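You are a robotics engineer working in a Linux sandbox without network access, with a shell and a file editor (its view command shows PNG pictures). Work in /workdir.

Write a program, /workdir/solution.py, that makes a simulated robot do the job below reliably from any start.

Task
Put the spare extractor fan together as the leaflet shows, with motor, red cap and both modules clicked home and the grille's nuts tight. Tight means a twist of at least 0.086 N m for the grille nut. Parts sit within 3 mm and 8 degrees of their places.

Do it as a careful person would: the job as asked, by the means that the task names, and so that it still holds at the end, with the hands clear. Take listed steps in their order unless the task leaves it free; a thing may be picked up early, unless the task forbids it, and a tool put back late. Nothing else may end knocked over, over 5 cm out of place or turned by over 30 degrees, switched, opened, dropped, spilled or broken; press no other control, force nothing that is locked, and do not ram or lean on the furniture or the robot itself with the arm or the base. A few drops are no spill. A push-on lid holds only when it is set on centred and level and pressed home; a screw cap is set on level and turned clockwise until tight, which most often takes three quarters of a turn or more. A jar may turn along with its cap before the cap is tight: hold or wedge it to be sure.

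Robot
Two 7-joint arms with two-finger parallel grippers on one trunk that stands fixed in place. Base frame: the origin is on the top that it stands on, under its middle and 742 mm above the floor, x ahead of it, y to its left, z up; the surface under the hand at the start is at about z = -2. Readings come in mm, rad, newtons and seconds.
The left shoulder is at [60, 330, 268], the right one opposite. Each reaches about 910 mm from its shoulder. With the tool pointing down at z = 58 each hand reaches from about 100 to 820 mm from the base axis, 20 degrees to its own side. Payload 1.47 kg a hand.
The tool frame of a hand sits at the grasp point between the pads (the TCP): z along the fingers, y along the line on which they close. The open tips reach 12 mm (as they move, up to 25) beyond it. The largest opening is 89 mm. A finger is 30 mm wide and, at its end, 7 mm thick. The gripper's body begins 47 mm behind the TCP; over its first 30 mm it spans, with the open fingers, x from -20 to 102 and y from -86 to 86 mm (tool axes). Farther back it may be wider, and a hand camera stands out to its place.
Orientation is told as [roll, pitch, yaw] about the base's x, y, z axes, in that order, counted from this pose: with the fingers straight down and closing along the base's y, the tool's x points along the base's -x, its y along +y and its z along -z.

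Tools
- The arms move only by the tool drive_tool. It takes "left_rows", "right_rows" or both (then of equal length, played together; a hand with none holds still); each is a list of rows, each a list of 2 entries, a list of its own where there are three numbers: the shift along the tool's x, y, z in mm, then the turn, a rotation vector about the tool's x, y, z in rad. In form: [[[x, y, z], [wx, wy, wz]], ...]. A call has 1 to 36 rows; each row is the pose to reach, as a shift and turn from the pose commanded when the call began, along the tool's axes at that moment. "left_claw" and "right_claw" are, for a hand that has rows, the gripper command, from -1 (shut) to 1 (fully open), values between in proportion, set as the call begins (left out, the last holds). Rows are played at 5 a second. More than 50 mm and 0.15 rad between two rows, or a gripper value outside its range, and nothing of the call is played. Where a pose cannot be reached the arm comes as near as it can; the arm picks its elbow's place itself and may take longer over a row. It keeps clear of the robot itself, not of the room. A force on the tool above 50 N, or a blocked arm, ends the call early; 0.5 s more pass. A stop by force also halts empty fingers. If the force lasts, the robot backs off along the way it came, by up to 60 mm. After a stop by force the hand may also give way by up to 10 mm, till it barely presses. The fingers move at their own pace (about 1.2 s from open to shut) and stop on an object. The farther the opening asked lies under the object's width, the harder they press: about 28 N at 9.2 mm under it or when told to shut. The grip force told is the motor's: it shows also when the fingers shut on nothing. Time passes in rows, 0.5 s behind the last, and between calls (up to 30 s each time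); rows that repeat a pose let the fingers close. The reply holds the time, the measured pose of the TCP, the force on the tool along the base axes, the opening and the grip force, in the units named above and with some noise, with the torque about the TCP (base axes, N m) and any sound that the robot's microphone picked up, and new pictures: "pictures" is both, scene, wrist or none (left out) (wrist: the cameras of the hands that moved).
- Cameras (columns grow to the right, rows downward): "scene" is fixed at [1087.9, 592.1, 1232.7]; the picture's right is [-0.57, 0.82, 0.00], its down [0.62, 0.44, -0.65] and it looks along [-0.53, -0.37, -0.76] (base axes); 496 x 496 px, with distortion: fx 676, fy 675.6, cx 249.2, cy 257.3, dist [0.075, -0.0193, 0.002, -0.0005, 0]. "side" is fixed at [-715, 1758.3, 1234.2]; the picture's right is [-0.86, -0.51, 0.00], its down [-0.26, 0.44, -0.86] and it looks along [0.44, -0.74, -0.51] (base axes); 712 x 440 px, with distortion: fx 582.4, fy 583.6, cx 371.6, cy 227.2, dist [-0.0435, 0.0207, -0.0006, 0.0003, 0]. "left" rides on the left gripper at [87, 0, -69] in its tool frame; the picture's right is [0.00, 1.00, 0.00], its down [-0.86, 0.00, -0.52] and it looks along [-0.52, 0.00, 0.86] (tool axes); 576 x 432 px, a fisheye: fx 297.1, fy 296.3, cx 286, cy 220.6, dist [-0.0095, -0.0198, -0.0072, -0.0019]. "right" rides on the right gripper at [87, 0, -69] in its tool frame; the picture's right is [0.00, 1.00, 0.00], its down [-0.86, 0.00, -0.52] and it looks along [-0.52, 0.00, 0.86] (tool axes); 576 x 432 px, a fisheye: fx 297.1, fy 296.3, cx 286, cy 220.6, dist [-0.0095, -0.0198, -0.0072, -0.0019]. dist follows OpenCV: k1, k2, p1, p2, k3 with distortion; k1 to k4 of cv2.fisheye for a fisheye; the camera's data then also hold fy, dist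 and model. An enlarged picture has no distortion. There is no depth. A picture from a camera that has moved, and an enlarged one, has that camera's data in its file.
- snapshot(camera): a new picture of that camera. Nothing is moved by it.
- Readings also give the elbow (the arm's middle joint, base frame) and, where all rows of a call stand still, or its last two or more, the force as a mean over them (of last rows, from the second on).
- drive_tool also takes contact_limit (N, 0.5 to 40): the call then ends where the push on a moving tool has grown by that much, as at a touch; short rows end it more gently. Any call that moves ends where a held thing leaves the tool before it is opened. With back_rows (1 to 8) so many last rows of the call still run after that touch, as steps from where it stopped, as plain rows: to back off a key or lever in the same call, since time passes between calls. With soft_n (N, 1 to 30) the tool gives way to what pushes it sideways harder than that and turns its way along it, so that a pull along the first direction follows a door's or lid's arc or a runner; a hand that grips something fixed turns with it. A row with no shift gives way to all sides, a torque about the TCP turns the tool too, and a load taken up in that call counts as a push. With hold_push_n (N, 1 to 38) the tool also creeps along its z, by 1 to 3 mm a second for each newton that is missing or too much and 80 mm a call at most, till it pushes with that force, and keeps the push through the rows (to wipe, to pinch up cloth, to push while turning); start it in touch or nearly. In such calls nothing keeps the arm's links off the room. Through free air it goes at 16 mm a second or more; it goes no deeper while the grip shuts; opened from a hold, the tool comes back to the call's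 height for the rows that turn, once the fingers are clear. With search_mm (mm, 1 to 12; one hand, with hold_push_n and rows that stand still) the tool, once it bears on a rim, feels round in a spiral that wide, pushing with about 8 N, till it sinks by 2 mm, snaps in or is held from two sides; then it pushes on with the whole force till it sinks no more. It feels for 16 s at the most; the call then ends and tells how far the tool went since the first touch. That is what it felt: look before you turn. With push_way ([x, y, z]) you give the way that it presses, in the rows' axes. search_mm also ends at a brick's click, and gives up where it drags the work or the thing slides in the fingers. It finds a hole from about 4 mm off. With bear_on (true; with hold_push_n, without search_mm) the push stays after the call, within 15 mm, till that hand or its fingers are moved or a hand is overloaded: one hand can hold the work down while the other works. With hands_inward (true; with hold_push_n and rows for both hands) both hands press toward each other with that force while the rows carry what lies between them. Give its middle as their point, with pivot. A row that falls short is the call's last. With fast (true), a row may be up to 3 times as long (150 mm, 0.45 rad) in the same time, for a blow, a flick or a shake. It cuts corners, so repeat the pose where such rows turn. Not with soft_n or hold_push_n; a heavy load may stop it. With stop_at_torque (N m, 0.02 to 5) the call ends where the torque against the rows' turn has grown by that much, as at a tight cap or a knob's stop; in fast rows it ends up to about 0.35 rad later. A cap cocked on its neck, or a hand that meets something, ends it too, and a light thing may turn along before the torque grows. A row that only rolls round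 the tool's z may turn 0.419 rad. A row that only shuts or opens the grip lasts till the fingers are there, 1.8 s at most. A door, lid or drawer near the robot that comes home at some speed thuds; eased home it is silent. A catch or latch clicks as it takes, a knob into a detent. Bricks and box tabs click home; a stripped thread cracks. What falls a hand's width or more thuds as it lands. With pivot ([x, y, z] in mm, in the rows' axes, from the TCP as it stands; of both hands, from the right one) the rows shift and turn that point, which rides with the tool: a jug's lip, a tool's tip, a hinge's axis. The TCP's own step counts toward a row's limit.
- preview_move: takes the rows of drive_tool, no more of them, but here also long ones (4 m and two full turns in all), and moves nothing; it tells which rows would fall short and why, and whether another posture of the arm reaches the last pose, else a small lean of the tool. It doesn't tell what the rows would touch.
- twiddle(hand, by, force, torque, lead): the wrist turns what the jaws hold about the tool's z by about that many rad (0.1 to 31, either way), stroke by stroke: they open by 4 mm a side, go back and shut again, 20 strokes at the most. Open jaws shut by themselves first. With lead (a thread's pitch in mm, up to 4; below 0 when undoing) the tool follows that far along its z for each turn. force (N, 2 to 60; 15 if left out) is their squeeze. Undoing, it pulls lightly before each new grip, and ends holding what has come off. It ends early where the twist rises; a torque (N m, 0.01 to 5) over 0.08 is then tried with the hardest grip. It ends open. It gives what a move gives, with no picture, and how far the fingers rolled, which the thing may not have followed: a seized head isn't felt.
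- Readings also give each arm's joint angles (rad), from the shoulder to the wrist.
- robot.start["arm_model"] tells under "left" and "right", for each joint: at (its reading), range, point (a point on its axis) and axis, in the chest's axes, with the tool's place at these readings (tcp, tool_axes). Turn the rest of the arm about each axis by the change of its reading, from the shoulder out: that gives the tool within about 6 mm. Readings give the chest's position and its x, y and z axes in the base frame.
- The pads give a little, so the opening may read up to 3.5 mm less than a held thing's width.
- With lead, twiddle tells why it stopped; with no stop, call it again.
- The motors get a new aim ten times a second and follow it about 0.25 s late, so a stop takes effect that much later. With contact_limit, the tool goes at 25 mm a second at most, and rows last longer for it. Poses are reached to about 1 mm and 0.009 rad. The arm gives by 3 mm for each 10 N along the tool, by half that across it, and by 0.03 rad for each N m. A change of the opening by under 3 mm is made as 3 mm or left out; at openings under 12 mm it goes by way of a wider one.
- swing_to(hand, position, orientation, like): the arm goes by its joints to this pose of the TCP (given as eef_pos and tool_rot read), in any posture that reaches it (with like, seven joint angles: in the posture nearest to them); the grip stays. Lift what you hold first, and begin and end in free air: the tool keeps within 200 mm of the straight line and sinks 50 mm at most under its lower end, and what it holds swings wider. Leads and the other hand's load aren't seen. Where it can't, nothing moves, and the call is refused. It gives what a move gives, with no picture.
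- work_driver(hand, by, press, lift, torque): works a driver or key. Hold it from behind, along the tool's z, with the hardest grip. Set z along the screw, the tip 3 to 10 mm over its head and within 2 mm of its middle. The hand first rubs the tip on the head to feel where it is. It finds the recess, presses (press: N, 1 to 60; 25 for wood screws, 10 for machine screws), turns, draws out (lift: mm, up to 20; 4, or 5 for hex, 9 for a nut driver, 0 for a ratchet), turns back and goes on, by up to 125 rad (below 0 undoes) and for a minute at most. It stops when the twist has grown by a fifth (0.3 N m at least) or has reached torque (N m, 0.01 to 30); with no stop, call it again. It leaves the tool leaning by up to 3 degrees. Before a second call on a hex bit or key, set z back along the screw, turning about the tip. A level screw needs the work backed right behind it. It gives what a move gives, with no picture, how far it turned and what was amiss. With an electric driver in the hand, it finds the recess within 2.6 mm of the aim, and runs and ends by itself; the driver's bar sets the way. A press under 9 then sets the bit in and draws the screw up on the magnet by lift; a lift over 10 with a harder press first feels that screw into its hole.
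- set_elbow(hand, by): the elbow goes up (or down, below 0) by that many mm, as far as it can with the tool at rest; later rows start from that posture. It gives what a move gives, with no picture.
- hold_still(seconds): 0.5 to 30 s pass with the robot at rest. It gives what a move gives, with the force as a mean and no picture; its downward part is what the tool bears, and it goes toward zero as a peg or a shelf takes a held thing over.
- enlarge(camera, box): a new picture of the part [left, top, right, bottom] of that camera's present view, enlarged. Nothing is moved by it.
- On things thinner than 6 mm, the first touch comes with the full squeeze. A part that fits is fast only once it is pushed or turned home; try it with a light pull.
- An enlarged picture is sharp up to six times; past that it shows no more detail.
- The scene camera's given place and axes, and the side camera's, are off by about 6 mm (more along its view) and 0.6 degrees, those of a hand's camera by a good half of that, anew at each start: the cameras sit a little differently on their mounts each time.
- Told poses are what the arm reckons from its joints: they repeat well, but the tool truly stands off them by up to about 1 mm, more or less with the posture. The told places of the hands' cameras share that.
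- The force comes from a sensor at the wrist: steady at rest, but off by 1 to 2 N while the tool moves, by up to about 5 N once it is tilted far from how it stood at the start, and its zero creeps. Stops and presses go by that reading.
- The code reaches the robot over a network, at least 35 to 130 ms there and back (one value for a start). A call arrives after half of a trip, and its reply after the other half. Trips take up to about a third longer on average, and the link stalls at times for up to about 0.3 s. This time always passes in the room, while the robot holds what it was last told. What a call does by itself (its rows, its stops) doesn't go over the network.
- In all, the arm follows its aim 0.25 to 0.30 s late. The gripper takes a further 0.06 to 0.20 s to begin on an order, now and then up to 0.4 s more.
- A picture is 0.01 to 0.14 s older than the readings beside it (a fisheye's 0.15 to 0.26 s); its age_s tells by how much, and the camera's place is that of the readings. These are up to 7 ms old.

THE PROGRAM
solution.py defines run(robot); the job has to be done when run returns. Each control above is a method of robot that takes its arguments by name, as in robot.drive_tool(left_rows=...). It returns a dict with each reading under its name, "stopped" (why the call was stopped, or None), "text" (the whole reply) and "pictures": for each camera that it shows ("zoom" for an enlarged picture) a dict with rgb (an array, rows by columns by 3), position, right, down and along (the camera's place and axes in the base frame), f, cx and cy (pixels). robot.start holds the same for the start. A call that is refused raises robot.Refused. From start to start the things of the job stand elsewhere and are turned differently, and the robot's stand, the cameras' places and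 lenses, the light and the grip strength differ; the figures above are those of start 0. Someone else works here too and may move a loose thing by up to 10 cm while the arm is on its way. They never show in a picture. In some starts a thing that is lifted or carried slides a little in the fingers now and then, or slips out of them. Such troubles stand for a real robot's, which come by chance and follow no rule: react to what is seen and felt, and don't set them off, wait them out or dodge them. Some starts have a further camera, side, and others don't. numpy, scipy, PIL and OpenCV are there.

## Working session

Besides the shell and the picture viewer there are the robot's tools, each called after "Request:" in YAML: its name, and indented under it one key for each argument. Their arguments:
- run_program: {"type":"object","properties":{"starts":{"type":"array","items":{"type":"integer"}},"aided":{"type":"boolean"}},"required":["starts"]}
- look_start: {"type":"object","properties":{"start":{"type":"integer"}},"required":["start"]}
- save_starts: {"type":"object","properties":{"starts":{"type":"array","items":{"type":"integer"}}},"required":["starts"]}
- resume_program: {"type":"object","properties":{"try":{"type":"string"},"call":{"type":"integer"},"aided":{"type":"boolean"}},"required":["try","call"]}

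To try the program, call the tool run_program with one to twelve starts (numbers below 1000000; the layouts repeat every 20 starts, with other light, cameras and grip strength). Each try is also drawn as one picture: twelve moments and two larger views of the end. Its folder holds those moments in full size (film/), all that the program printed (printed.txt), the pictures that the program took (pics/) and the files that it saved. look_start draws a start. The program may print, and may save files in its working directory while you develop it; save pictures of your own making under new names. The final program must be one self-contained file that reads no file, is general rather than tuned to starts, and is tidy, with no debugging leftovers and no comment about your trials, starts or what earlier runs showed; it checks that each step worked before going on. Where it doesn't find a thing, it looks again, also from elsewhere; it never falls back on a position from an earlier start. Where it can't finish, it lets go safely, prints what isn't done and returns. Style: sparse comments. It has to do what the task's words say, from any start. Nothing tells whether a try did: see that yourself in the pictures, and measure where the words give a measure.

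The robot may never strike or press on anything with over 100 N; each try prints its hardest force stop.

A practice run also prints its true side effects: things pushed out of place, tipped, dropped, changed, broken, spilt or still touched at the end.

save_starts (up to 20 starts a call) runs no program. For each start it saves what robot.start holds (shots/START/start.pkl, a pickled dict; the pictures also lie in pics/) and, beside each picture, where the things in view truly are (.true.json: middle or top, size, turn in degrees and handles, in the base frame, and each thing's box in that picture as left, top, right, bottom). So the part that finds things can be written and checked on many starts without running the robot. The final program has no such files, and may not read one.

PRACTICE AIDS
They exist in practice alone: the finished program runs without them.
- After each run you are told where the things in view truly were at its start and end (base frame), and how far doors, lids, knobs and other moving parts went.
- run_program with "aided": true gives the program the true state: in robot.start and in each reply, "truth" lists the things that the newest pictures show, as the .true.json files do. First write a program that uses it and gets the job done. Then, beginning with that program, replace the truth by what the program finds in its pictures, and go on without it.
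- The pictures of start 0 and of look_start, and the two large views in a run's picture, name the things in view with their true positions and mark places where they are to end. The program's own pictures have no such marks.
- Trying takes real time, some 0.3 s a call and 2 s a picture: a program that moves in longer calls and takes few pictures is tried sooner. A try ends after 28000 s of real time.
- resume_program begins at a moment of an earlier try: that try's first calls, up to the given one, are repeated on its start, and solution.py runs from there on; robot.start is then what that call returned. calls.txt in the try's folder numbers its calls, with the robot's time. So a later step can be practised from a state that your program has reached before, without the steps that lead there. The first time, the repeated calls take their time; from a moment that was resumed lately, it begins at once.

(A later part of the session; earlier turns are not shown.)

```bash
cd /workdir && cat src/d_find.py src/e_hand.py
```

```text
GRID = 2


def table_grid(z):
    return np.dstack(np.meshgrid(np.arange(80, 700, GRID), np.arange(-640, 640, GRID), z))


def peaks(merit, least, spacing, level):
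    """Up to five places on the level where the merit is highest, the best first."""
    grid, found = table_grid(level), []
    while merit.max() > least and len(found) < 5:
        found.append(frame(*grid.reshape(-1, 3)[merit.argmax()]))
        merit[norm(grid - found[-1][:3, 3], axis=2) < spacing] = 0
    return found


def spots(shape, views, level):
    """Places on the level where the shape's colour stands out in all the views."""
    blob, grid, merits = shape.blob, table_grid(level + shape.blob.height), []
    for view in views:
        cue = view.sample(blur(blob.cue(view.rgb.astype(np.float32)), 0.8), grid)
        inner, outer = (np.array([np.roll(cue, p[:2].round().astype(int), (0, 1)) for p in ring(r / GRID, 0, n=20)])
                        for r in (blob.inner, blob.outer))
        merit = blur(np.tanh((inner - outer) / 0.15).mean(0), (blob.outer - blob.inner) / 12)
        merit = cv2.dilate(merit, np.ones((int(blob.inner / 16) * 2 + 3,) * 2))
        merits.append(np.where(view.covers(grid), merit, np.nan))
    merit = np.nan_to_num(merits, nan=0.5).min(0) + 0.2 * np.nan_to_num(merits, nan=-0.5).mean(0)
    return peaks(blur(merit, 1.5), 0.42, blob.outer + 8, level)


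def changes(earlier, later, near, level):
    """Places near a pose that have changed their looks between views from the same places."""
    grid, merits = table_grid(level + 15), []
    for old, new in zip(earlier, later):
        change = blur(200 * np.log(new.sample(new.tones, grid) / old.sample(old.tones, grid)), 1)
        merit = blur(norm(change - blur(change, 25), axis=2).clip(20, 70), 5)
        merits.append(np.where(new.covers(grid), merit, 26))
    distance = norm(grid[..., :2] - near[:2, 3], axis=2)
    return peaks(np.min(merits, 0) + 0.2 * np.mean(merits, 0) - (distance / 35) ** 2, 30, 45, level)


def plug_turn(views, pose):
    """The turn that brings the motor's plug to where the views show orange."""
    around = apply(pose, ring(22.3, 24, n=120)[None, :, :3] * [-1, -1, 1])
    rgb = np.vstack([view.sample(view.rgb, around) for view in views])
    orange = np.sum(((rgb[..., 0] - rgb[..., 2]) / (rgb[..., 0] + rgb[..., 2] + 30)).clip(0) ** 2, 0)
    return frame(yaw=2 * PI * uniform_filter1d(orange, 7, mode='wrap').argmax() / len(orange))


def match(shape, view, guess, reach, span=2 * PI, heights=(0,)):
    """The upright pose near the guess that fits the view best, and the share of its edges that match."""
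    cell = np.clip(shape.radius / 40, 1, 2.5)
    poses = [frame(z=z) @ p for z in heights for p in turned(shape, guess, min(span, shape.period), cell)]
    pose = search(shape, view, poses, reach, cell)[0]
    if shape is MOTOR and span > PI:
        pose = search(shape, view, turned(shape, pose @ plug_turn([view], pose), 0.5, cell), 2, cell)[0]
    return refine(shape, [view], pose, [5, 5, 1 + np.ptp(heights) / 4, 0.005, 0.005, 0.1], cell)


def attitudes(shape):
    """Turns that cover all the ways in which the shape may lie; wide things only lean."""
    step = min(PI / 12, 14 / shape.size)
    spins = np.arange(0, shape.period - step / 2, step) if 0 < shape.period <= PI else [0]
    for tilt in np.arange(0, (PI if shape.tips_over else 0.55) + 0.01, step):
        for way in np.linspace(0, 2 * PI, max(1, round(2 * PI * np.sin(tilt) / step)), endpoint=False):
            yield from (frame(yaw=way, pitch=tilt) @ frame(yaw=spin) for spin in spins)


def settle(shape, views, pose, cell):
    """Fit the pose freely. Gives the evidence for it, the share of its edges that match and the pose."""
    for coarse in (cell, cell, 1):
        pose = refine(shape, views, pose, [5, 5, 5, 0.2, 0.2, 0.2], coarse, pose[:3, :3])[0]
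    # Each view is a little off on its own, as the arm's poses are.
    shares = [refine(shape, [view], pose, [0.7, 0.7, 0.7, 0.005, 0.005, 0.005])[1] for view in views]
    seen = np.array([len(shape.seen_edges(pose, view)) for view in views])
    expected = 0.7 * seen.sum() + 0.3 * sum(len(shape.facing_edges(pose, view)) for view in views)
    return seen @ shares - 0.4 * expected, seen @ shares / expected, pose


def match_any_way(shape, views, guess):
    """The pose near the guess, upright or not, that fits the views best, and the share of its edges that match."""
    cell, reach, middle = max(1.2, shape.size / 16), 24 + shape.size / 3, frame(z=shape.height / 2)
    poses = [frame(*shape.middle(guess)) @ turn @ inv(middle) for turn in attitudes(shape)]
    fits = []
    for first, second in zip(views, views[1:] + views[:1]):
        for pose in search(shape, first, poses, reach, cell)[:12]:
            ray = shape.middle(pose) - first.eye
            pose = search(shape, second, [pose], reach, cell, np.array([ray / norm(ray)]))[0]
            fits.append(settle(shape, views, pose @ plug_turn(views, pose) if shape is MOTOR else pose, cell))
    if shape.size < 30:
        # A squat part looks much the same when it lies on another side.
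        pose = max(fits, key=itemgetter(0))[2] @ middle
        for turn in Rotation.create_group('O').as_rotvec():
            fits.append(settle(shape, views, pose @ nudged(frame(), np.r_[0, 0, 0, turn]) @ inv(middle), cell))
    _, share, pose = max(fits, key=itemgetter(0))
    return pose, share


def sunk(pose, view, z):
    """The pose moved along the line of sight to that height."""
    ray = pose[:3, 3] - view.eye
    return frame(*ray * (z - pose[2, 3]) / ray[2]) @ pose


def solve_mount(views, fits, height):
    """The camera's error on its mount that makes all the fits one level housing at that height.

    Also gives that housing and the misfit that is left.
    """
    marks = corners(150, 190, DECK)

    def poses(c):
        return nudged(np.eye(4), c[:6]), frame(c[6], c[7], height, c[8])

    def misfit(c):
        error, housing = poses(c)
        offsets = [(View(v.picture, v.pose @ error).project(apply(housing, marks)) - v.project(apply(fit, marks)))
                   / v.pixels_per_mm(fit[:3, 3]) for v, fit in zip(views, fits)]
        return np.r_[np.ravel(offsets), c[:3] / 20, c[3:6] / 0.025]

    best = least_squares(misfit, np.r_[np.zeros(6), fits[0][:2, 3], yaw_of(fits[0])], x_scale='jac')
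    return *poses(best.x), best.fun[:-6].std()


# ---------------------------------------------------------------- the hands

def tool_pose(aim):
    return frame(*aim) @ FINGERS_DOWN


def tip_reach(opening):
    """How far the finger tips stand out beyond the TCP."""
    return np.sqrt(55 ** 2 - (opening / 2 - 9) ** 2) - 30.3


def gripper_solids(opening):
    tip, solids = tip_reach(opening), [box(64, 110, -150, -46)]
    for side in (-1, 1):
        solids += [box(30, 7, tip - 45, tip, y=side * (opening / 2 + 3.5)),
                   box(28, 13, tip - 45, tip - 9, y=side * (opening / 2 + 6.5)),
                   hull(corners(32, 18, tip - 37, y=side * (opening / 2 + 10)), corners(32, 70, -50, y=side * 48))]
    return solids


CAMERA = box(130, 60, -110, -47, x=45)
HAND_BULK = [box(30, 84, -47, 25), box(40, 140, -80, -15), CAMERA]
EASY_POSTURE = [0.6, -0.8, -0.4, 2.4, -0.3, 1.5, -2.2]
HIGH = 300
LIGHT = 4
STRAY_PER_NEWTON = 0.29


class Hand:
    """One arm with its camera. aim is the commanded x, y, z, yaw, pitch and roll."""

    def __init__(self, robot, name):
        self.robot, self.name = robot, name
        self.side = 1 if name == 'left' else -1
        self.shoulder = np.array([60, 330 * self.side])
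        self.rest = np.array([320, 440 * self.side, HIGH, 0.8 * self.side, 0, 0])
        self.sounds, self.free_places = [], []
        self.read(robot.start)
        self.aim = np.zeros(6)
        self.take_aim_from_reading()
        wound = self.joints[6] + PI - self.wrist_turn(self.aim[:2], self.aim[3])
        self.aim[3] += self.side * 2 * PI * round(wound / 2 / PI)
        self.push = 0
        self.table = self.load = None
        self.lens = robot.start['pictures'].get(name) or robot.snapshot(camera=name)['pictures'][name]
        self.mount = inv(self.tool) @ camera_pose(self.lens)
        self.mount_error = np.eye(4)

    def read(self, reply):
        self.at = np.r_[reply[self.name + '_eef_pos'], reply[self.name + '_tool_rot'][::-1]]
        self.tool = tool_pose(self.at)
        self.joints = np.array(reply[self.name + '_joint angles'])
        self.opening = reply[self.name + '_width']
        self.force = np.array(reply.get(self.name + '_mean force', reply[self.name + '_wrist_force']))
        self.twist = reply[self.name + '_wrist_torque'][2]
        if reply.get('heard'):
            self.sounds.append(str(reply['heard']))
        return reply['stopped']

    def miss(self):
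        off = self.at - self.aim
        return np.r_[off[:3], wrap(off[3:])]

    def take_aim_from_reading(self):
        self.aim, self.free_moves = self.aim + self.miss(), 0

    def drive(self, rows, opening=None, **options):
        if opening is not None:
            options[self.name + '_claw'] = float(np.clip(opening / 44.5 - 1, -1, 1))
        return self.read(self.robot.drive_tool(**{self.name + '_rows': rows}, **options))

    def wrist_turn(self, xy, yaw):
        """How far the wrist stands from its stop, where the camera faces the shoulder."""
        way = xy - self.shoulder
        return self.side * (yaw - np.arctan2(way[1], way[0]))

    def aim_for(self, x, y, z, yaw, pitch=0, roll=0):
        """That aim, with the yaw wound so that the wrist stays within its range."""
        yaws = [w for w in wrap(yaw) + 2 * PI * np.arange(-2, 3) if -0.3 < self.wrist_turn([x, y], w) < 6.2]
        return np.array([x, y, z, min(yaws, key=lambda w: abs(w - self.aim[3])), pitch, roll])

    def aim_at(self, tool):
        angles = Rotation.from_matrix((tool @ FINGERS_DOWN)[:3, :3]).as_euler('xyz')
        return self.aim_for(*tool[:3, 3], *angles[::-1])

    def path(self, aims, step, turn):
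        path = [self.aim]
        for aim in aims:
            way = aim - path[-1]
            count = int(max(norm(way[:3]) / step, norm(way[3:]) / turn)) + 1
            path += list(np.linspace(path[-1], aim, count + 1)[1:])
        return path[1:]

    def rows(self, path):
        """The path as shifts and turns from the present aim; the turns run on past half a turn."""
        rows, last = [], np.zeros(3)
        for aim in path:
            move = inv(tool_pose(self.aim)) @ tool_pose(aim)
            turn = Rotation.from_matrix(move[:3, :3]).as_rotvec()
            last = turn if norm(turn - last) < PI else turn * (1 - 2 * PI / (norm(turn) + 1e-9))
            rows.append([move[:3, 3].tolist(), last.tolist()])
        return rows

    def reaches(self, *aims):
        reply = self.robot.preview_move(**{self.name + '_rows': self.rows(self.path(aims, 150, 0.6))})
        return 'fall short' not in reply['text']

    def go(self, *aims, step=40, settle=0, **options):
        """Move through the aims; gives the reason if the move was stopped."""
        path = self.path(aims, step, 0.12) + [aims[-1]] * settle
        for first in range(0, len(path), 36):
            stopped = self.drive(self.rows(path[first:first + 36]), **options)
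            self.aim = path[first:first + 36][-1]
            if not stopped and (norm(self.miss()[:3]) > 6 or norm(self.miss()[3:]) > 0.06):
                stopped = 'out of reach'
            if stopped:
                self.take_aim_from_reading()
                return stopped
        if 'contact_limit' not in options:
            # Readings scatter round the commanded pose, so their running mean recovers it.
            self.free_moves += 1
            self.aim = self.aim + self.miss() / self.free_moves
        return None

    def at_height(self, z):
        return np.r_[self.aim[:2], z, self.aim[3:]]

    def set_opening(self, opening):
        if self.drive([[[0, 0, 0], [0, 0, 0]]], opening):
            self.take_aim_from_reading()

    def roll(self, angle, **options):
        """A quick turn about the tool's own axis."""
        turns = np.linspace(0, angle, int(abs(angle) / 0.38) + 2)[1:]
        stopped = self.drive([[[0, 0, 0], [0, 0, float(turn)]] for turn in turns], **options)
        self.aim[3] -= angle
        if stopped:
            self.take_aim_from_reading()
        return stopped

    def withdraw(self):
        """Lift the hand clear, and swing the arm out of a cramped or twisted posture."""
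        stuck = self.go(self.at_height(max(self.aim[2] + 15, 190)), settle=2)
        twisted = max(abs(self.joints - EASY_POSTURE)[[0, 2, 4]]) > 1.2
        if (stuck or twisted) and self.at[2] > 140:
            self.go(self.aim_for(*self.rest))
            with suppress(self.robot.Refused):
                self.read(self.robot.swing_to(hand=self.name, position=self.rest[:3].tolist(),
                                              orientation=self.rest[:2:-1].tolist(), like=EASY_POSTURE))
                self.aim = self.rest
            self.take_aim_from_reading()

    def counter_stray(self, force):
        """The shift that makes up for how this push bends the arm away from its shoulder."""
        inward = np.r_[self.shoulder - self.at[:2], 0] @ self.tool[:3, :3]
        growth, self.push = max(force, LIGHT) - max(self.push, LIGHT), force
        return STRAY_PER_NEWTON * growth * inward / norm(inward)

    def bear(self, rows, **options):
        stopped = self.drive([[shift.tolist(), turn.tolist()] for shift, turn in rows], **options)
        if stopped:
            self.push = LIGHT
        self.take_aim_from_reading()
        return stopped

    def press(self, force, rows=6, turn=0, **options):
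        """Push straight down with this force, then turn clockwise."""
        shift, down = self.counter_stray(force), -self.tool[2, :3]
        moves = [(shift * min(1, (k + 1) / 3), 0 * down) for k in range(rows)]
        moves += [(shift, a * down) for a in np.linspace(0, turn, int(np.ceil(turn / 0.1)) + 1)[1:]]
        return self.bear(moves, hold_push_n=force, push_way=down.tolist(), **options)

    def sink(self, force):
        """Go down until the tool bears on something."""
        for _ in range(4):
            height = self.at[2]
            self.press(force)
            if height - self.at[2] < 1 or self.force[2] > 0.6 * force:
                return

    def push_harder(self):
        return self.bear([(self.counter_stray(self.force[2] + 3) - 1.2 * self.tool[2, :3], np.zeros(3))] * 2)

    def held(self):
        """The pose of the part in the fingers."""
        return self.tool @ self.load.pose

    def clicked(self):
        return any('snap' in sound or 'click' in sound for sound in self.sounds)

    def ease_off(self):
        if self.push:
            self.press(1)
            self.push = 0

    def view(self, picture):
        return View(picture, camera_pose(picture) @ self.mount_error, [(gripper_solids(self.opening), self.tool)])

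    def snapshot(self):
        return self.view(self.robot.snapshot(camera=self.name)['pictures'][self.name])

    def zoom(self, point, radius):
        """An enlarged picture of what lies within the radius round the point."""
        wide = View(self.lens, self.tool @ self.mount @ self.mount_error)
        half = np.clip(self.lens['f'] * np.arctan(radius / norm(point - wide.eye)), 24, 185)
        middle = np.clip(wide.project(point)[0], half, np.subtract(wide.rgb.shape[1::-1], half + 1))
        area = [int(v) for v in np.r_[middle - half, middle + half]]
        return self.view(self.robot.enlarge(camera=self.name, box=area)['pictures']['zoom'])
```

```bash
cd /workdir && sed -n 1,360p src/f_job.py
```

```text
# ---------------------------------------------------------------- the job

CLEARANCE = 12
TIPS = 24.5
PLAY = 16
STROKE = 2.5
FREE_STROKES = 13
GRIPPED_PUSH = 15
HARDEST_PUSH = 40
HOLD_DOWN = 9
TIGHT = 0.135
TIPPING = 1.1
SLIDES = sorted((abs(down) / 80 + abs(aside) / 40 + abs(tip) / 2, down, aside, tip)
                for down in np.arange(-3, 14, 1.5) for aside in range(-6, 7, 2) for tip in np.arange(-3, 4) / 10)


@dataclass(eq=False)
class Step:
    """A part and its seat in the housing.

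    entry: how far over its seat it meets the rim; rest: how far over it a light push may leave it;
    tips: the height of the finger tips on it; grips: its width for each turn of the hand against it;
    thumb: for a part that clicks, the opening of the fingers that press it and the height at which they bear.
    """
    name: str
    shape: Shape
    seat: np.ndarray
    entry: float
    rest: float
    tips: float
    grips: dict
    thumb: tuple = None


@dataclass
class Load:
    """A part in the fingers: its pose in the tool frame, its width and the place that it came from."""
    shape: Shape
    pose: np.ndarray
    width: float
    origin: np.ndarray


@dataclass
class Grip:
    """A way to take a part: the tool's pose against it, its width there, and a cost."""
    tool: np.ndarray
    width: float
    cost: float


@dataclass
class Notes:
    """What has been learnt about the part in work.

    lost_at: where it left the fingers; surveys: the first views from each place;
    neighbours: points on the other loose parts; tried: points to which the fingers went in vain.
    """
    lost_at: np.ndarray = None
    surveys: dict = field(default_factory=dict)
    neighbours: list = field(default_factory=list)
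    tried: list = field(default_factory=list)


def all_round(width):
    return {k * PI / 6: width for k in range(12)}


def across(length):
    return {0: 24, PI: 24, PI / 2: length, -PI / 2: length}


BESIDE_PLUG = {a + b: 40 for a in (0, PI) for b in (0, -0.4, 0.4)}
INNER_STEPS = [Step('motor', MOTOR, frame(z=4), 14, 4.5, 18, BESIDE_PLUG, (20, 30)),
               Step('impeller', IMPELLER, frame(z=36), 30, 2, 13, all_round(37.3)),
               Step('red cap', CAP, frame(z=58.5), 7.5, 5.5, 2.5, all_round(24), (0, 15.6)),
               Step('damp sensor module', SENSOR, frame(0, -73, 36), 14, 10, 20, across(32), (14, 33)),
               Step('timer module', TIMER, frame(0, 73, 36), 14, 10, 20, across(44), (14, 33))]
OUTER_STEPS = [Step('grille', GRILLE, frame(z=DECK), 15, 2, 31, {0.64: 40, 0.64 + PI: 40}),
               Step('first nut', NUT, frame(*STUDS[0], LID), 12, 8.5, 3, all_round(26)),
               Step('second nut', NUT, frame(*STUDS[1], LID), 12, 8.5, 3, all_round(26))]
STEPS = INNER_STEPS + OUTER_STEPS


def standing_grips(step):
    """Grips with which the part can be put in; close to its shoulder the hand has to lean."""
    for turn, width in step.grips.items():
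        for lean in (0, 0.12, -0.12, -0.2, -0.28, -0.36):
            tips = frame(0, 0, max(step.tips + 8 * abs(lean), 1.5 + 15 * abs(lean)), turn, lean)
            yield Grip(tips @ frame(z=TIPS) @ FINGERS_DOWN, width, 2.5 * bool(lean) + 6 * abs(lean))


def tipped(held, yaw):
    """The tool's turn, with this yaw, that brings the held part near enough to upright."""
    turns = [tool_pose([0, 0, 0, yaw, pitch]) for pitch in np.linspace(0, TIPPING, 12)]
    return min(turns, key=lambda tool: max(0.3, tilt_of(tool @ held)))


def lying_grips(step, pose):
    """Grips across a part that has tipped over. The hand can raise only the end on its camera's side."""
    shape = step.shape
    handles = [(min(15, shape.height / 2), step.grips if shape.period == PI else all_round(step.grips[0]), 0)]
    if shape is MOTOR:
        handles.append((50, all_round(8), 2))
    lowest = shape.points(pose)[:, 2].min()
    for (along, widths, extra), lean, depth in product(handles, (0, -0.15, -0.33, -0.5), (12, 4)):
        x, y, z = apply(pose, [0, 0, along])
        for turn, width in widths.items():
            closing = (pose @ frame(yaw=turn))[:3, 1]
            tips = frame(x, y, z, np.arctan2(-closing[0], closing[1]), lean)
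            tool = inv(pose) @ tips @ frame(z=max(-depth, lowest + 2 - 15 * lean - z) + TIPS) @ FINGERS_DOWN
            tilt_left = max(0.3, tilt_of(tipped(inv(tool), 0) @ inv(tool)))
            yield Grip(tool, width, extra + 8 * abs(closing[2]) + 6 * tilt_left - lean - depth / 8)


def crowding(solids, aim, points):
    """A cost for solids of the hand that come close to the points at this aim."""
    points = apply(inv(tool_pose(aim)), points)
    room = min((points @ planes[:, :3].T + planes[:, 3]).max(1).min() for planes in solids)
    return max(0, 6 - room) / 3


def headroom(solids, aim, points):
    """How far the solids of the hand can go down from this aim and still keep clear of the points."""
    back = inv(tool_pose(aim))
    spans = [crossing(apply(back, points), back[:3, 2], planes, CLEARANCE) for planes in solids]
    return min(enter[enter < leave].min(initial=np.inf) for enter, leave in spans)


class Job:
    def __init__(self, robot):
        self.robot = robot
        self.left, self.right = Hand(robot, 'left'), Hand(robot, 'right')
        self.housing = None
        self.done = []
        self.notes = Notes()

    def other(self, hand):
        return self.left if hand is self.right else self.right

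    def assembly(self):
        """The solids of the housing and of the parts in it, with their poses."""
        if self.housing is None:
            return []
        return [(HOUSING.solids, self.housing)] + [(s.shape.solids, self.housing @ s.seat) for s in self.done]

    def top(self):
        """What shows of the fan from above, and its pose on the housing."""
        covered = any(step.shape is GRILLE for step in self.done)
        return (GRILLE, frame(z=DECK)) if covered else (HOUSING, frame())

    def roof(self):
        return LID if self.top()[0] is GRILLE else DECK

    def fan_points(self):
        """Points on the fan that the hands should keep clear of."""
        walls = np.vstack([outline(150, 190, 0, n=14)[:, :3], corners(150, 190, 0), ring(48, 0)[:, :3]])
        points = [walls + [0, 0, z] for z in range(self.roof() - 6, 0, -20)]
        points += [np.c_[STUDS, [z, z]] for z in (60, 75, STUD_TIP)]
        points += [apply(s.seat, ring(min(s.shape.radius, 19), s.shape.height - 4)[:, :3]) for s in self.done]
        return apply(self.housing, np.vstack(points))

    def sits(self, step, pose):
        """Whether a part with this pose has gone into its seat."""
        seat = self.housing @ step.seat
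        return gap(pose, seat) < 4.5 and tilt_of(pose) < 0.12 and -5 < pose[2, 3] - seat[2, 3] < step.rest

    # -- moving

    def move(self, hand, *aims, **options):
        stopped = hand.go(*aims, **options)
        self.check_load(hand)
        if stopped:
            raise Mishap(f'the {hand.name} hand was stopped: {stopped}')

    def check_load(self, hand):
        if hand.load and hand.opening < hand.load.width - 5:
            name, self.notes.lost_at, hand.load = hand.load.shape.name, hand.held(), None
            raise Mishap(f'the {name} slipped out of the fingers')

    def travel(self, hand, aim, **options):
        """Up, across and down."""
        height = max(aim[2], min(hand.aim[2], HIGH))
        self.move(hand, hand.at_height(height), np.r_[aim[:2], height, aim[3:]], aim, settle=2, **options)

    def carry(self, hand, step, goal):
        """Carry the part just clear of the fan and of the other loose parts, so that it cannot fall far."""
        batch = INNER_STEPS if step in INNER_STEPS else OUTER_STEPS
        floor = max([TRAY_RIM] + [TRAY + later.shape.height for later in batch[batch.index(step) + 1:]])
        part = np.vstack([apply(hand.load.pose, ring(step.shape.radius, z)[:, :3]) for z in (0, step.shape.height)])
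        solids, fan = [hull(part), CAMERA, *gripper_solids(hand.opening)], self.fan_points() + [0, 0, 6]

        def least_height(aim):
            over_floor = apply(tool_pose(aim), part)[:, 2].min() - hand.table - floor
            return aim[2] - min(over_floor - CLEARANCE, headroom(solids, aim, fan))

        def route(detour):
            midway = (hand.aim + goal) / 2 + [detour, 0, 0, 0, 0, 0]
            path = np.array([hand.aim, *hand.path([midway, goal], 15, 0.11)])
            least = [least_height(aim) for aim in path]
            path[:, 2] = [max(hand.aim[2] + 16, *least[:k + 2]) for k in range(len(path))]
            return path

        lowest = min(map(route, (0, 30, 60)), key=lambda path: np.sum((path[:, 2] - hand.aim[2]) ** 2))
        self.move(hand, *lowest, np.r_[goal[:2], max(goal[2], least_height(goal)), goal[3:]], step=16, settle=2)

    def park(self, hand):
        aim = hand.aim_for(*hand.rest)
        if norm(aim - hand.aim) > 5:
            self.travel(hand, aim)

    def let_go(self, hand):
        hand.ease_off()
        if hand.load:
            self.notes.lost_at, hand.load = hand.held(), None
        hand.set_opening(hand.opening + 12)

    def strain(self, hand, aim):
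        """How awkward a pose is: near the robot, the housing, the leaflet's side or the wrist's stops."""
        camera = apply(frame(*aim), [-100, 0, 0])[:2]
        posts = norm(camera - [[60, 330], [60, -330], [-20, 0]], axis=1)
        turn = hand.wrist_turn(aim[:2], aim[3])
        strain = np.sum((170 - posts).clip(0) / 15) + max(0, camera[0] - self.housing[0, 3] - 70) / 25
        strain += max(0, aim[0] - self.housing[0, 3] - 170) / 6
        strain += 6 * max(0, 0.3 - turn, turn - 5.7)
        wrist = apply(frame(*aim), [0, 0, 247])
        strain += max(0, 135 - np.hypot(norm(wrist[:2] - hand.shoulder) - 76, wrist[2] - 268)) / 3
        marks = np.vstack([outline(150, 190, DECK)[:, :3], corners(150, 190, DECK), np.c_[STUDS, [STUD_TIP] * 2]])
        return strain + crowding(HAND_BULK, aim, apply(self.housing, marks))

    def clutter(self, solids, aim):
        obstacles = [*self.notes.neighbours, *self.notes.tried, self.fan_points()]
        return sum(crowding(solids, aim, points) for points in obstacles)

    # -- looking

    def with_blockers(self, hand, view, shape):
        """The view, with all that is known to stand in the way of seeing the shape."""
        if hand.load:
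            view.blockers.append((hand.load.shape.solids, hand.held()))
        view.blockers += [b for b in self.assembly() if b[0] is not shape.solids]
        return view

    def survey(self, hand, first_y):
        """Pairs of views of the table, from one place after the other."""
        for x, y in ((335, first_y), (335, 230 - first_y), (400, 400), (300, first_y - 60), (335, -130)):
            views = []
            for aside in (-70, 70):
                side = hand.side * (y + aside)
                yaw = np.arctan2(side - hand.shoulder[1], x - 60) + 0.3 * hand.side if y > 200 else 0
                self.travel(hand, hand.aim_for(x, side, HIGH, yaw, 0.18), opening=None if hand.load else 89)
                views.append(hand.snapshot())
            yield views

    def find_housing(self, hand):
        shape, base = self.top()
        table, heights = (-5, (-14, 0, 14)) if hand.table is None else (hand.table, (0,))
        for views in self.survey(hand, 60):
            for spot in spots(shape, views, table + base[2, 3]):
                pose, share = match(shape, hand.zoom(shape.middle(spot), 150), spot, 15, heights=heights)
                if share > 0.66:
                    self.set_housing(pose @ inv(base))
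                    return
        raise GiveUp('the housing was not found')

    def set_housing(self, pose):
        yaw = yaw_of(pose)
        if self.top()[0] is GRILLE:
            yaw = yaw_of(self.housing) + wrap(yaw - yaw_of(self.housing), PI)
        self.housing = frame(*pose[:3, 3], yaw)

    def feel_table(self, hand):
        """The table's height, from a touch on a free corner of the housing."""
        x, y, z = apply(self.housing, [53, 68, DECK + TIPS + 25])
        self.travel(hand, hand.aim_for(x, y, z, yaw_of(self.housing) - PI / 2), opening=16)
        hand.go(hand.at_height(z - 50), step=3, contact_limit=3)
        hand.press(LIGHT)
        table = hand.at[2] - tip_reach(hand.opening) - DECK
        hand.ease_off()
        self.move(hand, hand.at_height(170), settle=2)
        return table

    def calibrate(self, hand):
        """Learn the table's height, and from views of the housing how the camera sits on its mount."""
        for _ in range(4):
            if self.housing is None:
                self.find_housing(hand)
            views, fits = [], []
            for yaw, z, aside in ((0.1, 220, 0), (1.3, 170, 50), (2.6, 170, -50)):
                x, y, _ = apply(frame(*self.housing[:2, 3], 0, yaw * hand.side), [15, aside * hand.side, 0])
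                self.travel(hand, hand.aim_for(x, y, z, yaw * hand.side), opening=89)
                views.append(self.with_blockers(hand, hand.zoom(apply(self.housing, [0, 0, DECK]), 130), HOUSING))
                fits.append(match(HOUSING, views[-1], self.housing, 25, 0.2, range(-30, 31, 6)))
            fits, shares = zip(*fits)
            _, self.housing, misfit = solve_mount(views, fits, fits[1][2, 3])
            if misfit < 0.5 and min(shares) > 0.7:
                table = self.feel_table(hand)
                view = self.with_blockers(hand, hand.snapshot(), HOUSING)
                error, self.housing, _ = solve_mount(views, fits, table)
                view.pose = view.pose @ error
                if match(HOUSING, view, self.housing, 3, 0)[1] > 0.7:
                    hand.mount_error, hand.table = error, table
                    return
            self.housing = None
        raise GiveUp(f'the {hand.name} camera could not be calibrated')

    def locate_housing(self, hand, view):
        """Measure the housing afresh; tells whether it is still about where it was."""
        shape, base = self.top()
        self.with_blockers(hand, view, shape)
        guess = frame(*self.housing[:2, 3], hand.table, yaw_of(self.housing)) @ base
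        for reach, span in ((8, 0.12), (30, 0.5)):
            pose, share = match(shape, view, guess, reach, span)
            if share > 0.72:
                self.set_housing(pose @ inv(base))
                return True
        return False

    def inspect(self, hand, shape, guess):
        """The pose of a part that may lie in any way, from close views all round; None if it is not there."""
        x, y, z = shape.middle(guess)
        above = [x, y, max(z + 110, hand.table + 150) + shape.size / 4]
        aims = [hand.aim_for(*apply(frame(*above, yaw), [-80, 0, 0]), yaw) for yaw in np.arange(12) * PI / 6]
        views = {}
        for aim in sorted(aims, key=lambda aim: self.strain(hand, aim)):
            new = all(abs(wrap(aim[3] - yaw)) > 1.9 for yaw in views)
            if new and self.strain(hand, aim) < (5 if len(views) < 2 else 1) and hand.reaches(aim):
                self.travel(hand, aim, opening=89)
                views[aim[3]] = self.with_blockers(hand, hand.zoom(shape.middle(guess), shape.size + 38), shape)
        if len(views) < 2:
            return None
        pose, share = match_any_way(shape, list(views.values()), guess)
        return pose if share > (0.65 if shape.size < 30 else 0.55) else None

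    def likely_places(self, hand, step, earlier, views):
        """Where a part that has left the fingers may lie: in its seat, on the fan or beside it."""
        places, lost_at = [self.housing @ step.seat], self.notes.lost_at
        for level in (TRAY, self.roof()):
            z = hand.table + level
            for place in spots(step.shape, views, z) + changes(earlier, views, lost_at, z):
                off_fan = max(abs(inv(self.housing) @ place)[:2, 3] - [75, 95])
                new = all(norm((place - known)[:3, 3]) > 20 for known in places)
                if new and (off_fan > 0 if level == TRAY else off_fan < 15):
                    places.append(place)
        return sorted(places, key=lambda place: gap(place, lost_at))[:6]

    def pick_out(self, hand, step, earlier, views):
        """The part's pose if it is at one of the places that the views suggest."""
        shape = step.shape
        if self.notes.lost_at is None:
            doubtful = []
            for spot in spots(shape, views, hand.table + TRAY):
                pose, share = match(shape, hand.zoom(shape.middle(spot), shape.radius + 40), spot, 28)
                if share > 0.75:
                    return pose
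                doubtful.append((-share, spot))
            places = [spot for _, spot in sorted(doubtful, key=itemgetter(0))[:3]]
        else:
            places = self.likely_places(hand, step, earlier, views)
        taken = [self.housing @ other.seat for other in self.done if other.shape is shape]
```

```bash
cd /workdir && sed -n 361,700p src/f_job.py; cat src/devtail.py src/x8.py; cat c1.py s.sh
```

```text
        for place in places:
            pose = self.inspect(hand, shape, place)
            if pose is not None and all(gap(pose, seat) > 15 for seat in taken):
                return pose
        return None

    def find_part(self, hand, step):
        """The part's pose. Also notes where the other loose parts are."""
        for station, views in enumerate(self.survey(hand, 230)):
            if self.notes.lost_at is not None:
                self.locate_housing(hand, views[0])
            views = [self.with_blockers(hand, view, step.shape) for view in views]
            pose = self.pick_out(hand, step, self.notes.surveys.setdefault(station, views), views)
            if pose is not None:
                self.notes.neighbours = [apply(place, ring(other.radius, min(other.height, 35))[:, :3])
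                                         for other in {s.shape for s in STEPS if s not in self.done} - {GRILLE}
                                         for place in spots(other, views, hand.table + TRAY)[:1 + (other is NUT)]
                                         if gap(place, pose) > 30]
                return pose
        raise GiveUp(f'the {step.name} was not found')

    def measure_part(self, hand, shape, guess, loose=True):
        """The part's pose from one view; where it stands on something flat, that tells its distance."""
        view = self.with_blockers(hand, hand.zoom(shape.middle(guess), shape.size + 20), shape)
        pose, share = refine(shape, [view], match(shape, view, guess, 6, 0)[0], [3, 3, 3, 0.005, 0.005, 0.02])
        if share < 0.6:
            raise Mishap(f'the {shape.name} is not where it was')
        level = min(hand.table + np.array([0, TRAY, self.roof()]), key=lambda z: abs(z - pose[2, 3]))
        if loose and tilt_of(pose) < 0.05 and abs(level - pose[2, 3]) < 4:
            return sunk(frame(*pose[:3, 3], yaw_of(pose)), view, level)
        return pose

    def look_in_hand(self, hand):
        """Measure afresh how the part sits in the fingers, where it may have slid or tipped."""
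        shape, pose, axes = hand.load.shape, hand.held(), hand.tool[:3, :3]
        view = hand.snapshot() if shape is GRILLE else hand.zoom(shape.middle(pose), shape.size + 16)
        pads, best = hand.tool @ frame(z=TIPS - 6), 0
        lifted = norm(pose[:3, 3] - hand.load.origin[:3, 3]) > 10
        spread = [0.25, 0.3, 1] if lifted else [1, 0.3, 0.2]
        for doubt, down, aside, tip in SLIDES:
            if best > 0.88 - doubt:
                break
            guess = frame(z=-down) @ pads @ frame(aside, pitch=tip) @ inv(pads) @ pose
            fit, share = refine(shape, [view], guess, spread + [0.005, 0.02, 0.03], 1, axes)
            if share - doubt > max(best, 0.45):
                best, hand.load.pose = share - doubt, inv(hand.tool) @ fit
        if not best:
            raise Mishap(f'the {shape.name} does not sit right in the fingers')

    # -- taking

    def best_seating(self, hand, step, held, yaw):
        """The part's turn in its seat that suits the hand best, and its cost."""
        count = round(2 * PI / step.shape.period) if step.shape.period else 24
        ways = []
        for k in range(count):
            turn = frame(yaw=2 * PI * k / count)
            aim = hand.aim_at(self.housing @ step.seat @ turn @ inv(held))
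            cost = self.strain(hand, aim) + 0.3 * abs(aim[3] - yaw) + 3 * bool(k and step.shape.period)
            if step.shape is NUT:
                cost += 3 * max(0, hand.wrist_turn(aim[:2], aim[3]) - 1.2)
            ways.append((cost, turn))
        return min(ways, key=lambda way: way[0])

    def best_grip(self, hand, step, pose):
        def cost(grip):
            aim = hand.aim_at(pose @ grip.tool)
            total = grip.cost + self.strain(hand, aim) + 0.15 * abs(aim[3] - hand.aim[3]) + 4 * abs(aim[5])
            total += 2 * self.clutter(solids[grip.width], aim)
            if standing:
                total += self.best_seating(hand, step, inv(grip.tool), aim[3])[0] + 20 * max(0, -0.4 - aim[4])
            return total

        standing = step.shape.stands(pose)
        grips = list(standing_grips(step) if standing else lying_grips(step, pose))
        solids = {width: [CAMERA, *gripper_solids(width + PLAY)] for width in {grip.width for grip in grips}}
        for grip in sorted(grips, key=cost)[:20]:
            aim = hand.aim_at(pose @ grip.tool)
            if hand.reaches(np.r_[aim[:2], hand.aim[2], aim[3:]], aim):
                return grip
        raise GiveUp(f'the {step.name} is out of reach')

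    def take(self, hand, step, pose):
        shape = step.shape
        if shape.period == PI and abs(yaw_of(pose)) > PI / 2:
            pose = pose @ frame(yaw=PI)
        grip, standing, fallen = self.best_grip(hand, step, pose), shape.stands(pose), self.notes.lost_at is not None
        depth = shape.height - step.tips if standing else 35
        care = {'contact_limit': 4} if fallen else {}
        if not hand.free_places or standing and not fallen:
            hand.free_places.append(np.r_[shape.middle(pose)[:2], hand.table + TRAY])

        def over(height):
            tool = pose @ grip.tool
            between_fingers = [0, 0, 1] - tool[2, 1] * tool[:3, 1]
            return hand.aim_at(frame(*height * between_fingers) @ tool)

        self.travel(hand, over(150), opening=89)
        pose = self.measure_part(hand, shape, pose)
        self.notes.tried.append(apply(pose @ grip.tool, corners(20, grip.width + PLAY + 7, TIPS)))
        self.move(hand, over(depth + 12), settle=2, **care)
        pose = self.measure_part(hand, shape, pose)
        self.move(hand, over(depth + 5), opening=grip.width + PLAY, settle=3, **care)
        if hand.go(over(0), step=5, contact_limit=6) and hand.at[2] > over(8 if fallen else 2)[2]:
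            raise Mishap(f'the fingers met something on their way to the {shape.name}')
        hand.set_opening(grip.width - 12)
        widest = grip.width if standing else np.ptp(shape.points(inv(grip.tool))[:, 1]) + 3
        if not grip.width - 4 < hand.opening < widest + 2:
            raise Mishap(f'the fingers missed the {shape.name}')
        hand.load = Load(shape, inv(hand.tool) @ pose, hand.opening if standing else grip.width, pose)
        if standing:
            hand.load.pose[1, 3] -= apply(hand.load.pose, [0, 0, step.tips])[1]
            self.look_in_hand(hand)
        self.notes.tried.clear()

    def set_upright(self, hand, step):
        """Tip a part that was taken lying onto its foot, at a place where one has stood."""
        held, aims = hand.load.pose, []
        solids = [hull(step.shape.points(held)), *gripper_solids(hand.opening + 12)]
        for place, turn in product(hand.free_places, (1.3, -1.3, 0.95, -0.95, 1.7, -1.7)):
            tool = tipped(held, (turn - hand.wrist_turn(place[:2], 0)) * hand.side)
            aims.append(hand.aim_at(frame(*place - (tool @ held)[:3, 3]) @ tool))
        for down in sorted(aims, key=lambda aim: self.clutter(solids, aim) + 0.1 * abs(aim[3] - hand.aim[3])):
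            above, level = down + [0, 0, 65, 0, 0, 0], np.r_[down[:2], hand.table + 120, down[3], 0, 0]
            if hand.reaches(hand.at_height(level[2]), level, above, down):
                self.carry(hand, step, level)
                self.move(hand, above, step=16, settle=2)
                hand.go(down, step=3, contact_limit=3)
                hand.press(2)
                self.let_go(hand)
                self.move(hand, above, level + [0, 0, 30, 0, 0, 0], step=25)
                return
        raise Mishap(f'there is no room to set the {step.name} upright')

    def fetch(self, hand, step):
        """Take the part, setting it upright first if it lies; leave it if it is in its seat already."""
        for _ in range(8):
            pose = self.find_part(hand, step)
            if self.sits(step, pose):
                return
            self.take(hand, step, pose)
            if step.shape.stands(pose):
                return
            self.set_upright(hand, step)
        raise GiveUp(f'the {step.name} does not stay upright')

    # -- putting in place

    def watch_housing(self, watcher):
        """Bring the free hand to where it sees the housing from the side, and measure it."""
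        for _ in range(2):
            x, y = self.housing[:2, 3] + [10, 215 * watcher.side]
            self.travel(watcher, watcher.aim_for(x, y, 220, 0.1 * watcher.side, 0.3, -0.75 * watcher.side), opening=89)
            if self.locate_housing(watcher, watcher.zoom(apply(self.housing, [0, 0, LID]), 140)):
                return
            self.find_housing(watcher)
        raise Mishap('the housing cannot be seen from the side')

    def line_up(self, hand, step):
        """Measure the part against the housing. The grille hides it, so the other hand watches."""
        if step.shape is GRILLE:
            view = self.other(hand).zoom(apply(self.housing, [0, 0, LID]), 140)
            view.blockers.append((HAND_BULK, hand.tool))
            pose, share = match(GRILLE, view, hand.held(), 8, 0.1, (-3, 0, 3))
            if share > 0.6:
                hand.load.pose = inv(hand.tool) @ pose
        elif not self.locate_housing(hand, hand.snapshot()):
            self.find_housing(hand)
            return False
        return True

    def insert(self, hand, step):
        """Carry the part over its seat and lower it with a light push."""
        turn = self.best_seating(hand, step, hand.load.pose, hand.aim[3])[1]
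        clear = max(step.entry, (DECK if step in INNER_STEPS else STUD_TIP) - step.seat[2, 3]) + CLEARANCE

        def over(height):
            return hand.aim_at(frame(z=height) @ self.housing @ step.seat @ turn @ inv(hand.load.pose))

        if step.shape is GRILLE:
            if gap(hand.held(), self.housing) < 200:
                self.carry(hand, step, hand.aim_for(*hand.free_places[0], hand.aim[3]))
            self.watch_housing(self.other(hand))
        for _ in range(3):
            self.carry(hand, step, over(clear + 4))
            self.look_in_hand(hand)
            if not self.line_up(hand, step):
                continue
            self.move(hand, over(clear - 4), step=16, settle=2)
            hand.go(over(step.entry + 3), step=5, contact_limit=5)
            self.check_load(hand)
            hand.sink(LIGHT)
            if not self.sits(step, hand.held()):
                hand.sink(2 * LIGHT)
            if not self.sits(step, hand.held()):
                hand.press(2 * LIGHT, search_mm=3)
            self.check_load(hand)
            if self.sits(step, hand.held()):
                return
            hand.ease_off()
        raise Mishap(f'the {step.name} did not go in')

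    def leave_in_seat(self, hand, step):
        """Push the part as far as the grip allows, or start its thread, and let it go."""
        if step.thumb and not hand.clicked():
            hand.press(GRIPPED_PUSH)
        elif step.shape is NUT:
            hand.press(LIGHT, 3, 1.6, pivot=hand.load.pose[:3, 3].tolist())
        self.let_go(hand)

    def click_home(self, hand, step):
        """Press the part with the finger tips from above until it clicks."""
        opening, height = step.thumb
        x, y, home = apply(self.housing @ step.seat, [0, 0, height + tip_reach(opening)])
        self.travel(hand, hand.aim_for(x, y, home + step.rest + 6, hand.aim[3]))
        hand.set_opening(opening)
        hand.sink(LIGHT)
        hand.press(GRIPPED_PUSH)
        for _ in range(25):
            if hand.clicked() or hand.force[2] > HARDEST_PUSH or hand.at[2] < home - 4 or hand.push_harder():
                break
        if not hand.clicked() and abs(hand.at[2] - home) > 1.5:
            raise Mishap(f'the {step.name} did not click home')
        hand.ease_off()

    def tightens(self, hand):
        """Go on in small steps, since the hand springs back from a stop; tells whether the twist holds up."""
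        hand.press(HOLD_DOWN, 4)
        high = 0
        for _ in range(9):
            hand.press(HOLD_DOWN, 1, 0.06)
            high += hand.twist > TIGHT
            if high == 3:
                return True
        return False

    def screw_tight(self, hand, step):
        """Run the nut down and tighten it; the push keeps the fan from turning along."""
        def over(nut, height):
            x, y = nut[:2, 3]
            yaw = np.arctan2(y - hand.shoulder[1], x - hand.shoulder[0]) + 0.15 * hand.side
            return hand.aim_for(x, y, hand.table + LID + height + TIPS, yaw)

        nut = self.housing @ step.seat @ frame(z=5)
        self.travel(hand, np.r_[over(nut, 24)[:3], hand.aim[3], 0, 0], opening=60)
        start = over(self.measure_part(hand, NUT, nut, loose=False), 6)
        resisted = False
        for stroke in range(3 * FREE_STROKES):
            hand.roll(hand.aim[3] - start[3])
            self.move(hand, start)
            hand.set_opening(14)
            if abs(hand.opening - 2 * NUT.radius) > 4:
                raise Mishap(f'the {step.name} is not on its stud')
            if stroke == 0:
                hand.press(LIGHT, 4, STROKE, stop_at_torque=0.08)
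            elif stroke < FREE_STROKES and not resisted:
                resisted = hand.roll(STROKE, stop_at_torque=0.08)
            elif hand.press(HOLD_DOWN, 4, STROKE, stop_at_torque=0.1) and self.tightens(hand):
                self.let_go(hand)
                return
            self.let_go(hand)
        raise GiveUp(f'the {step.name} does not get tight')

    # -- the course of the job

    def recover(self, hand):
        """Put back what the hand holds and lift it clear."""
        hand.ease_off()
        if hand.load:
            try:
                self.travel(hand, hand.aim_at(frame(z=100) @ hand.load.origin @ inv(hand.load.pose)), step=25)
            except (Mishap, self.robot.Refused) as trouble:
                print(f'While taking a part back: {trouble}.')
        if hand.load:
            hand.go(hand.at_height(hand.table + TIPS), step=4, contact_limit=3)
            hand.press(2)
        self.let_go(hand)
        hand.withdraw()

    def persist(self, name, action, hand, *details):
        """Do the action with the other hand out of the way, and again after a mishap."""
        for _ in range(7):
            try:
                self.park(self.other(hand))
                return action(hand, *details)
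            except (Mishap, self.robot.Refused) as trouble:
                print(f'Trying the {name} again: {trouble}.')
                self.recover(hand)
        raise GiveUp(f'the {name} went wrong too often')

    def fit(self, hand, step):
        self.fetch(hand, step)
        hand.sounds.clear()
        if hand.load:
            self.insert(hand, step)
            self.leave_in_seat(hand, step)
        if step.thumb and not hand.clicked():
            self.click_home(hand, step)
        elif step.shape is NUT:
            self.screw_tight(hand, step)
        hand.withdraw()
        self.done.append(step)
        self.notes = Notes()

    def work(self):
        try:
            for hand in (self.right, self.left):
                self.persist('calibration', self.calibrate, hand)
            for step in STEPS:
                self.persist(step.name, self.fit, self.left if step in INNER_STEPS else self.right, step)
            print('The fan is put together.')
        except (GiveUp, self.robot.Refused) as reason:
            print(f'Stopped: {reason}. Not done:', ', '.join(s.name for s in STEPS if s not in self.done))
        for hand in (self.left, self.right):
            try:
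                self.recover(hand)
                self.park(hand)
            except (Mishap, self.robot.Refused) as trouble:
                print(f'While drawing back: {trouble}.')


def run(robot):
    Job(robot).work()


# ---- development only
import pickle as _pickle, time as _time, traceback as _tb, sys as _sys
_T = open('trace.txt', 'w')
def _say(*a):
    print(*a, file=_T, flush=True)
def _p6(p):
    return ' '.join(f'{v:.1f}' for v in np.r_[p[:3, 3], np.degrees(Rotation.from_matrix(p[:3, :3]).as_euler('xyz'))])
class _Recorder:
    def __init__(s, robot):
        s.robot, s.start, s.Refused, s.log = robot, robot.start, robot.Refused, []
    def __getattr__(s, name):
        def call(**kw):
            r = getattr(s.robot, name)(**kw)
            slim = dict(r); slim['pictures'] = {c: {k: v for k, v in p.items() if k != 'rgb'} for c, p in r.get('pictures', {}).items()}
            s.log.append((name, kw, slim))
            for p in r.get('pictures', {}).values(): p['call'] = len(s.log)
            h = kw.get('hand') or ('left' if 'left_rows' in kw else 'right')
            opt = ' '.join(f'{k.replace(h + "_", "")}={len(v) if "rows" in k else round(v, 2) if isinstance(v, float) else v}' for k, v in kw.items() if k not in ('hand', 'push_way', 'pivot'))
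            if h + '_eef_pos' in r:
                more = [l for l in r['text'].split('\n') if not l.startswith(('time', 'left_', 'right_', 'chest', 'head pan', 'stops so far', 'left joints', 'right joints'))]
                _say(len(s.log), h[0].upper(), '' if name == 'drive_tool' else name, opt, '>', *r[h + '_eef_pos'], '|', *r[h + '_tool_rot'], 'F', *r.get(h + '_mean force', r[h + '_wrist_force']), 'Tz', r[h + '_wrist_torque'][2], 'w', r[h + '_width'], 'g', r[h + '_grasp_force'], 't', r['time'], *more)
            elif name == 'preview_move':
                _say(len(s.log), name, r['text'][:150])
            return r
        return call
_fits = []
_refine = refine
def refine(shape, views, pose, *a, **k):
    p, sh = _refine(shape, views, pose, *a, **k)
    who = _sys._getframe(1)
    if who.f_code.co_name in ('match_any_way', 'settle') or who.f_back.f_code.co_name == 'settle': return p, sh
    while who.f_code.co_name in ('match', '<genexpr>', '<listcomp>'): who = who.f_back
    _say('    fit', len(_fits), who.f_code.co_name, shape.name, _p6(p), f'{sh:.2f}')
    _fits.append((who.f_code.co_name, shape.name, pose, p, sh, [(v.picture.get('call'), v.pose, v.blockers) for v in views]))
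    return p, sh
def _traced(name, show):
    f = getattr(Job, name)
    def g(self, *a, **k):
        if show is None: _say('==', name, *[x.name for x in a if hasattr(x, 'name')])
        r = f(self, *a, **k)
        if show: _say('  #', name, show(self, r, *a))
        return r
    setattr(Job, name, g)
for _n in ('take', 'insert', 'click_home', 'screw_tight', 'recover', 'find_housing', 'fit', 'set_upright'): _traced(_n, None)
_traced('sits', lambda j, r, s, p: f'{s.name} {r} rel ' + _p6(inv(j.housing @ s.seat) @ p))
_traced('best_grip', lambda j, r, h, s, p: f'{r.width} ' + _p6(p @ r.tool @ FINGERS_DOWN))
_any = match_any_way
def match_any_way(shape, views, guess):
    t = _time.process_time(); p, sh = _any(shape, views, guess)
    _say('    fit', len(_fits), 'inspect', shape.name, _p6(p), 'tilt', round(np.degrees(tilt_of(p))), 'cpu', round(_time.process_time() - t), f'{sh:.2f}')
    _fits.append(('inspect', shape.name, guess, p, sh, [(v.picture.get('call'), v.pose, v.blockers) for v in views]))
    return p, sh
_traced('calibrate', lambda j, r, h: f'{h.name} mount {_p6(h.mount_error)} housing {_p6(j.housing)}')
_traced('look_in_hand', lambda j, r, h: h.load.shape.name + ' ' + _p6(FINGERS_DOWN @ h.load.pose))
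_print = print
def print(*a, **k):
    if 'file' not in k: _print('!!', *a, file=_T, flush=True)
    _print(*a, **k)
_run = run
def run(robot):
    global _REC
    _REC = _Recorder(robot); t0 = _time.time()
    try:
        _run(_REC)
    except Exception:
        _say(_tb.format_exc()); print(_tb.format_exc()[-400:])
    finally:
        st = dict(robot.start); st['pictures'] = {c: {k: v for k, v in p.items() if k != 'rgb'} for c, p in st.get('pictures', {}).items()}
        _pickle.dump((st, _REC.log), open('log.pkl', 'wb')); _pickle.dump(_fits, open('fits.pkl', 'wb'))
        print('wall', round(_time.time() - t0), 'cpu', round(_time.process_time()))


def _run(robot):
    job = Job(robot)
    rng = np.random.default_rng(int(abs(robot.start['left_eef_pos'][0]) * 10))
    dropped, carry, move = set(), job.carry, job.move

    def cut(hand, *aims, **options):
        path = hand.path(aims, 16, 0.12)
        f = rng.uniform(0.05, 1)
        k = max(2, int(f * len(path)))
        move(hand, *path[:k - 1], step=17)
        hand.go(*path[k - 1:k + 2], step=17, opening=hand.opening + 8, settle=5)
        job.notes.lost_at, hand.load = hand.held(), None
        raise Mishap(f'TEST drop at {f:.1f} h {job.notes.lost_at[2, 3] - hand.table:.0f}')

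    def drop_first(hand, step, goal):
        if step not in dropped:
            dropped.add(step)
            job.move = cut
        try:
            return carry(hand, step, goal)
        finally:
            job.move = move

    job.carry = drop_first
    job.screw_tight = lambda h, s: None
    for hand in (job.right, job.left):
        job.persist('calibration', job.calibrate, hand)
    for step in STEPS:
        hand = job.left if step in INNER_STEPS else job.right
        try:
            job.persist(step.name, job.fit, hand, step)
        except GiveUp as e:
            print('GIVEUP', e)
            return
_p2 = print
def print(*a, **k):
    if 'TEST' in str(a[0]): _print('!!', *a, file=_T, flush=True)
    else: _p2(*a, **k)
import rec, time
from lib import *
from mont import mont
np.set_printoptions(precision=2,suppress=True,linewidth=160)
def views_of(run):
    st,log=rec.load(run)
    class R: start=st
    hands={n:Hand(R,n) for n in ('left','right')}
    out=[]
    for n,kw,r in log:
        if 'left_eef_pos' in r:
            for h in hands.values(): h.read(r)
        if n in('snapshot','enlarge'):
            h=hands[kw['camera']]
            v=h.view(list(r['pictures'].values())[0]); v.hand=h.name; v.kind=n; v.tool=h.tool; v.opening=h.opening; v.truth=r.get('truth')
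            out.append(v)
    return st,log,out
def truth(st,log):
    T={}
    for r in [st]+[l[2] for l in log]:
        for t in r.get('truth',[]) or []:
            k=t['name']
            if 'nut' in k:
                if k in T and norm(np.subtract(T[k]['centre'],t['centre']))>20: k+='2'
            T.setdefault(k,t)
    return {k:frame(t['centre'][0],t['centre'][1],t['foot_top_z'][0],np.radians(t['yaw']+90)) for k,t in T.items() if 'foot_top_z' in t}
def draw(shape,view,pose,img=None,col=(255,0,255)):
    img=view.rgb.copy() if img is None else img
    e=shape.seen_edges(pose,view)
    for u,v in view.project(apply(pose,e[:,:3])): cv2.circle(img,(int(u*16),int(v*16)),14,col,-1,cv2.LINE_AA,4)
    return img
def p6(p): return np.r_[p[:3,3],np.degrees(Rotation.from_matrix(p[:3,:3]).as_euler('xyz'))]
if __name__=='__main__':
  for s in (0,2,4,5,7,9,11,12,14,18,19):
    st,log,V=views_of(f'runs/008_start{s}')
    T=truth(st,log); H=T['spare fan housing']
    print(s,p6(H), list(T) if s==0 else '')
    for v in V:
        if v.kind!='enlarge': continue
        t=time.time()
        g=frame(6,-5,0)@H@frame(yaw=0.05)
        p=search(HOUSING,v,turned(HOUSING,g,0.3,2.5),25,2.5)
        t1=time.time()
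        p,sh=refine(HOUSING,[v],p,[10,10,10,.03,.03,.1],cell=2.5)
        print('  ',v.hand,p6(p),round(sh,2),round(t1-t,2),round(time.time()-t1,2))
#!/bin/bash
python3 sm.py "$@" | grep -v "find_housing: f\|wall\|^$" | sed 's/STOP@\([0-9]*\)(force on the tool changed by a)/touch@\1/g; s/\(l\.[0-9]* \)\{3,\}/l... /g; s/ | p4:.*SNAP/ SNAP/; s/\(m1\.00 \|m\.[89][0-9] \)\+/m /g; s/p4:\/[0-9]N //' | cut -c1-250
```

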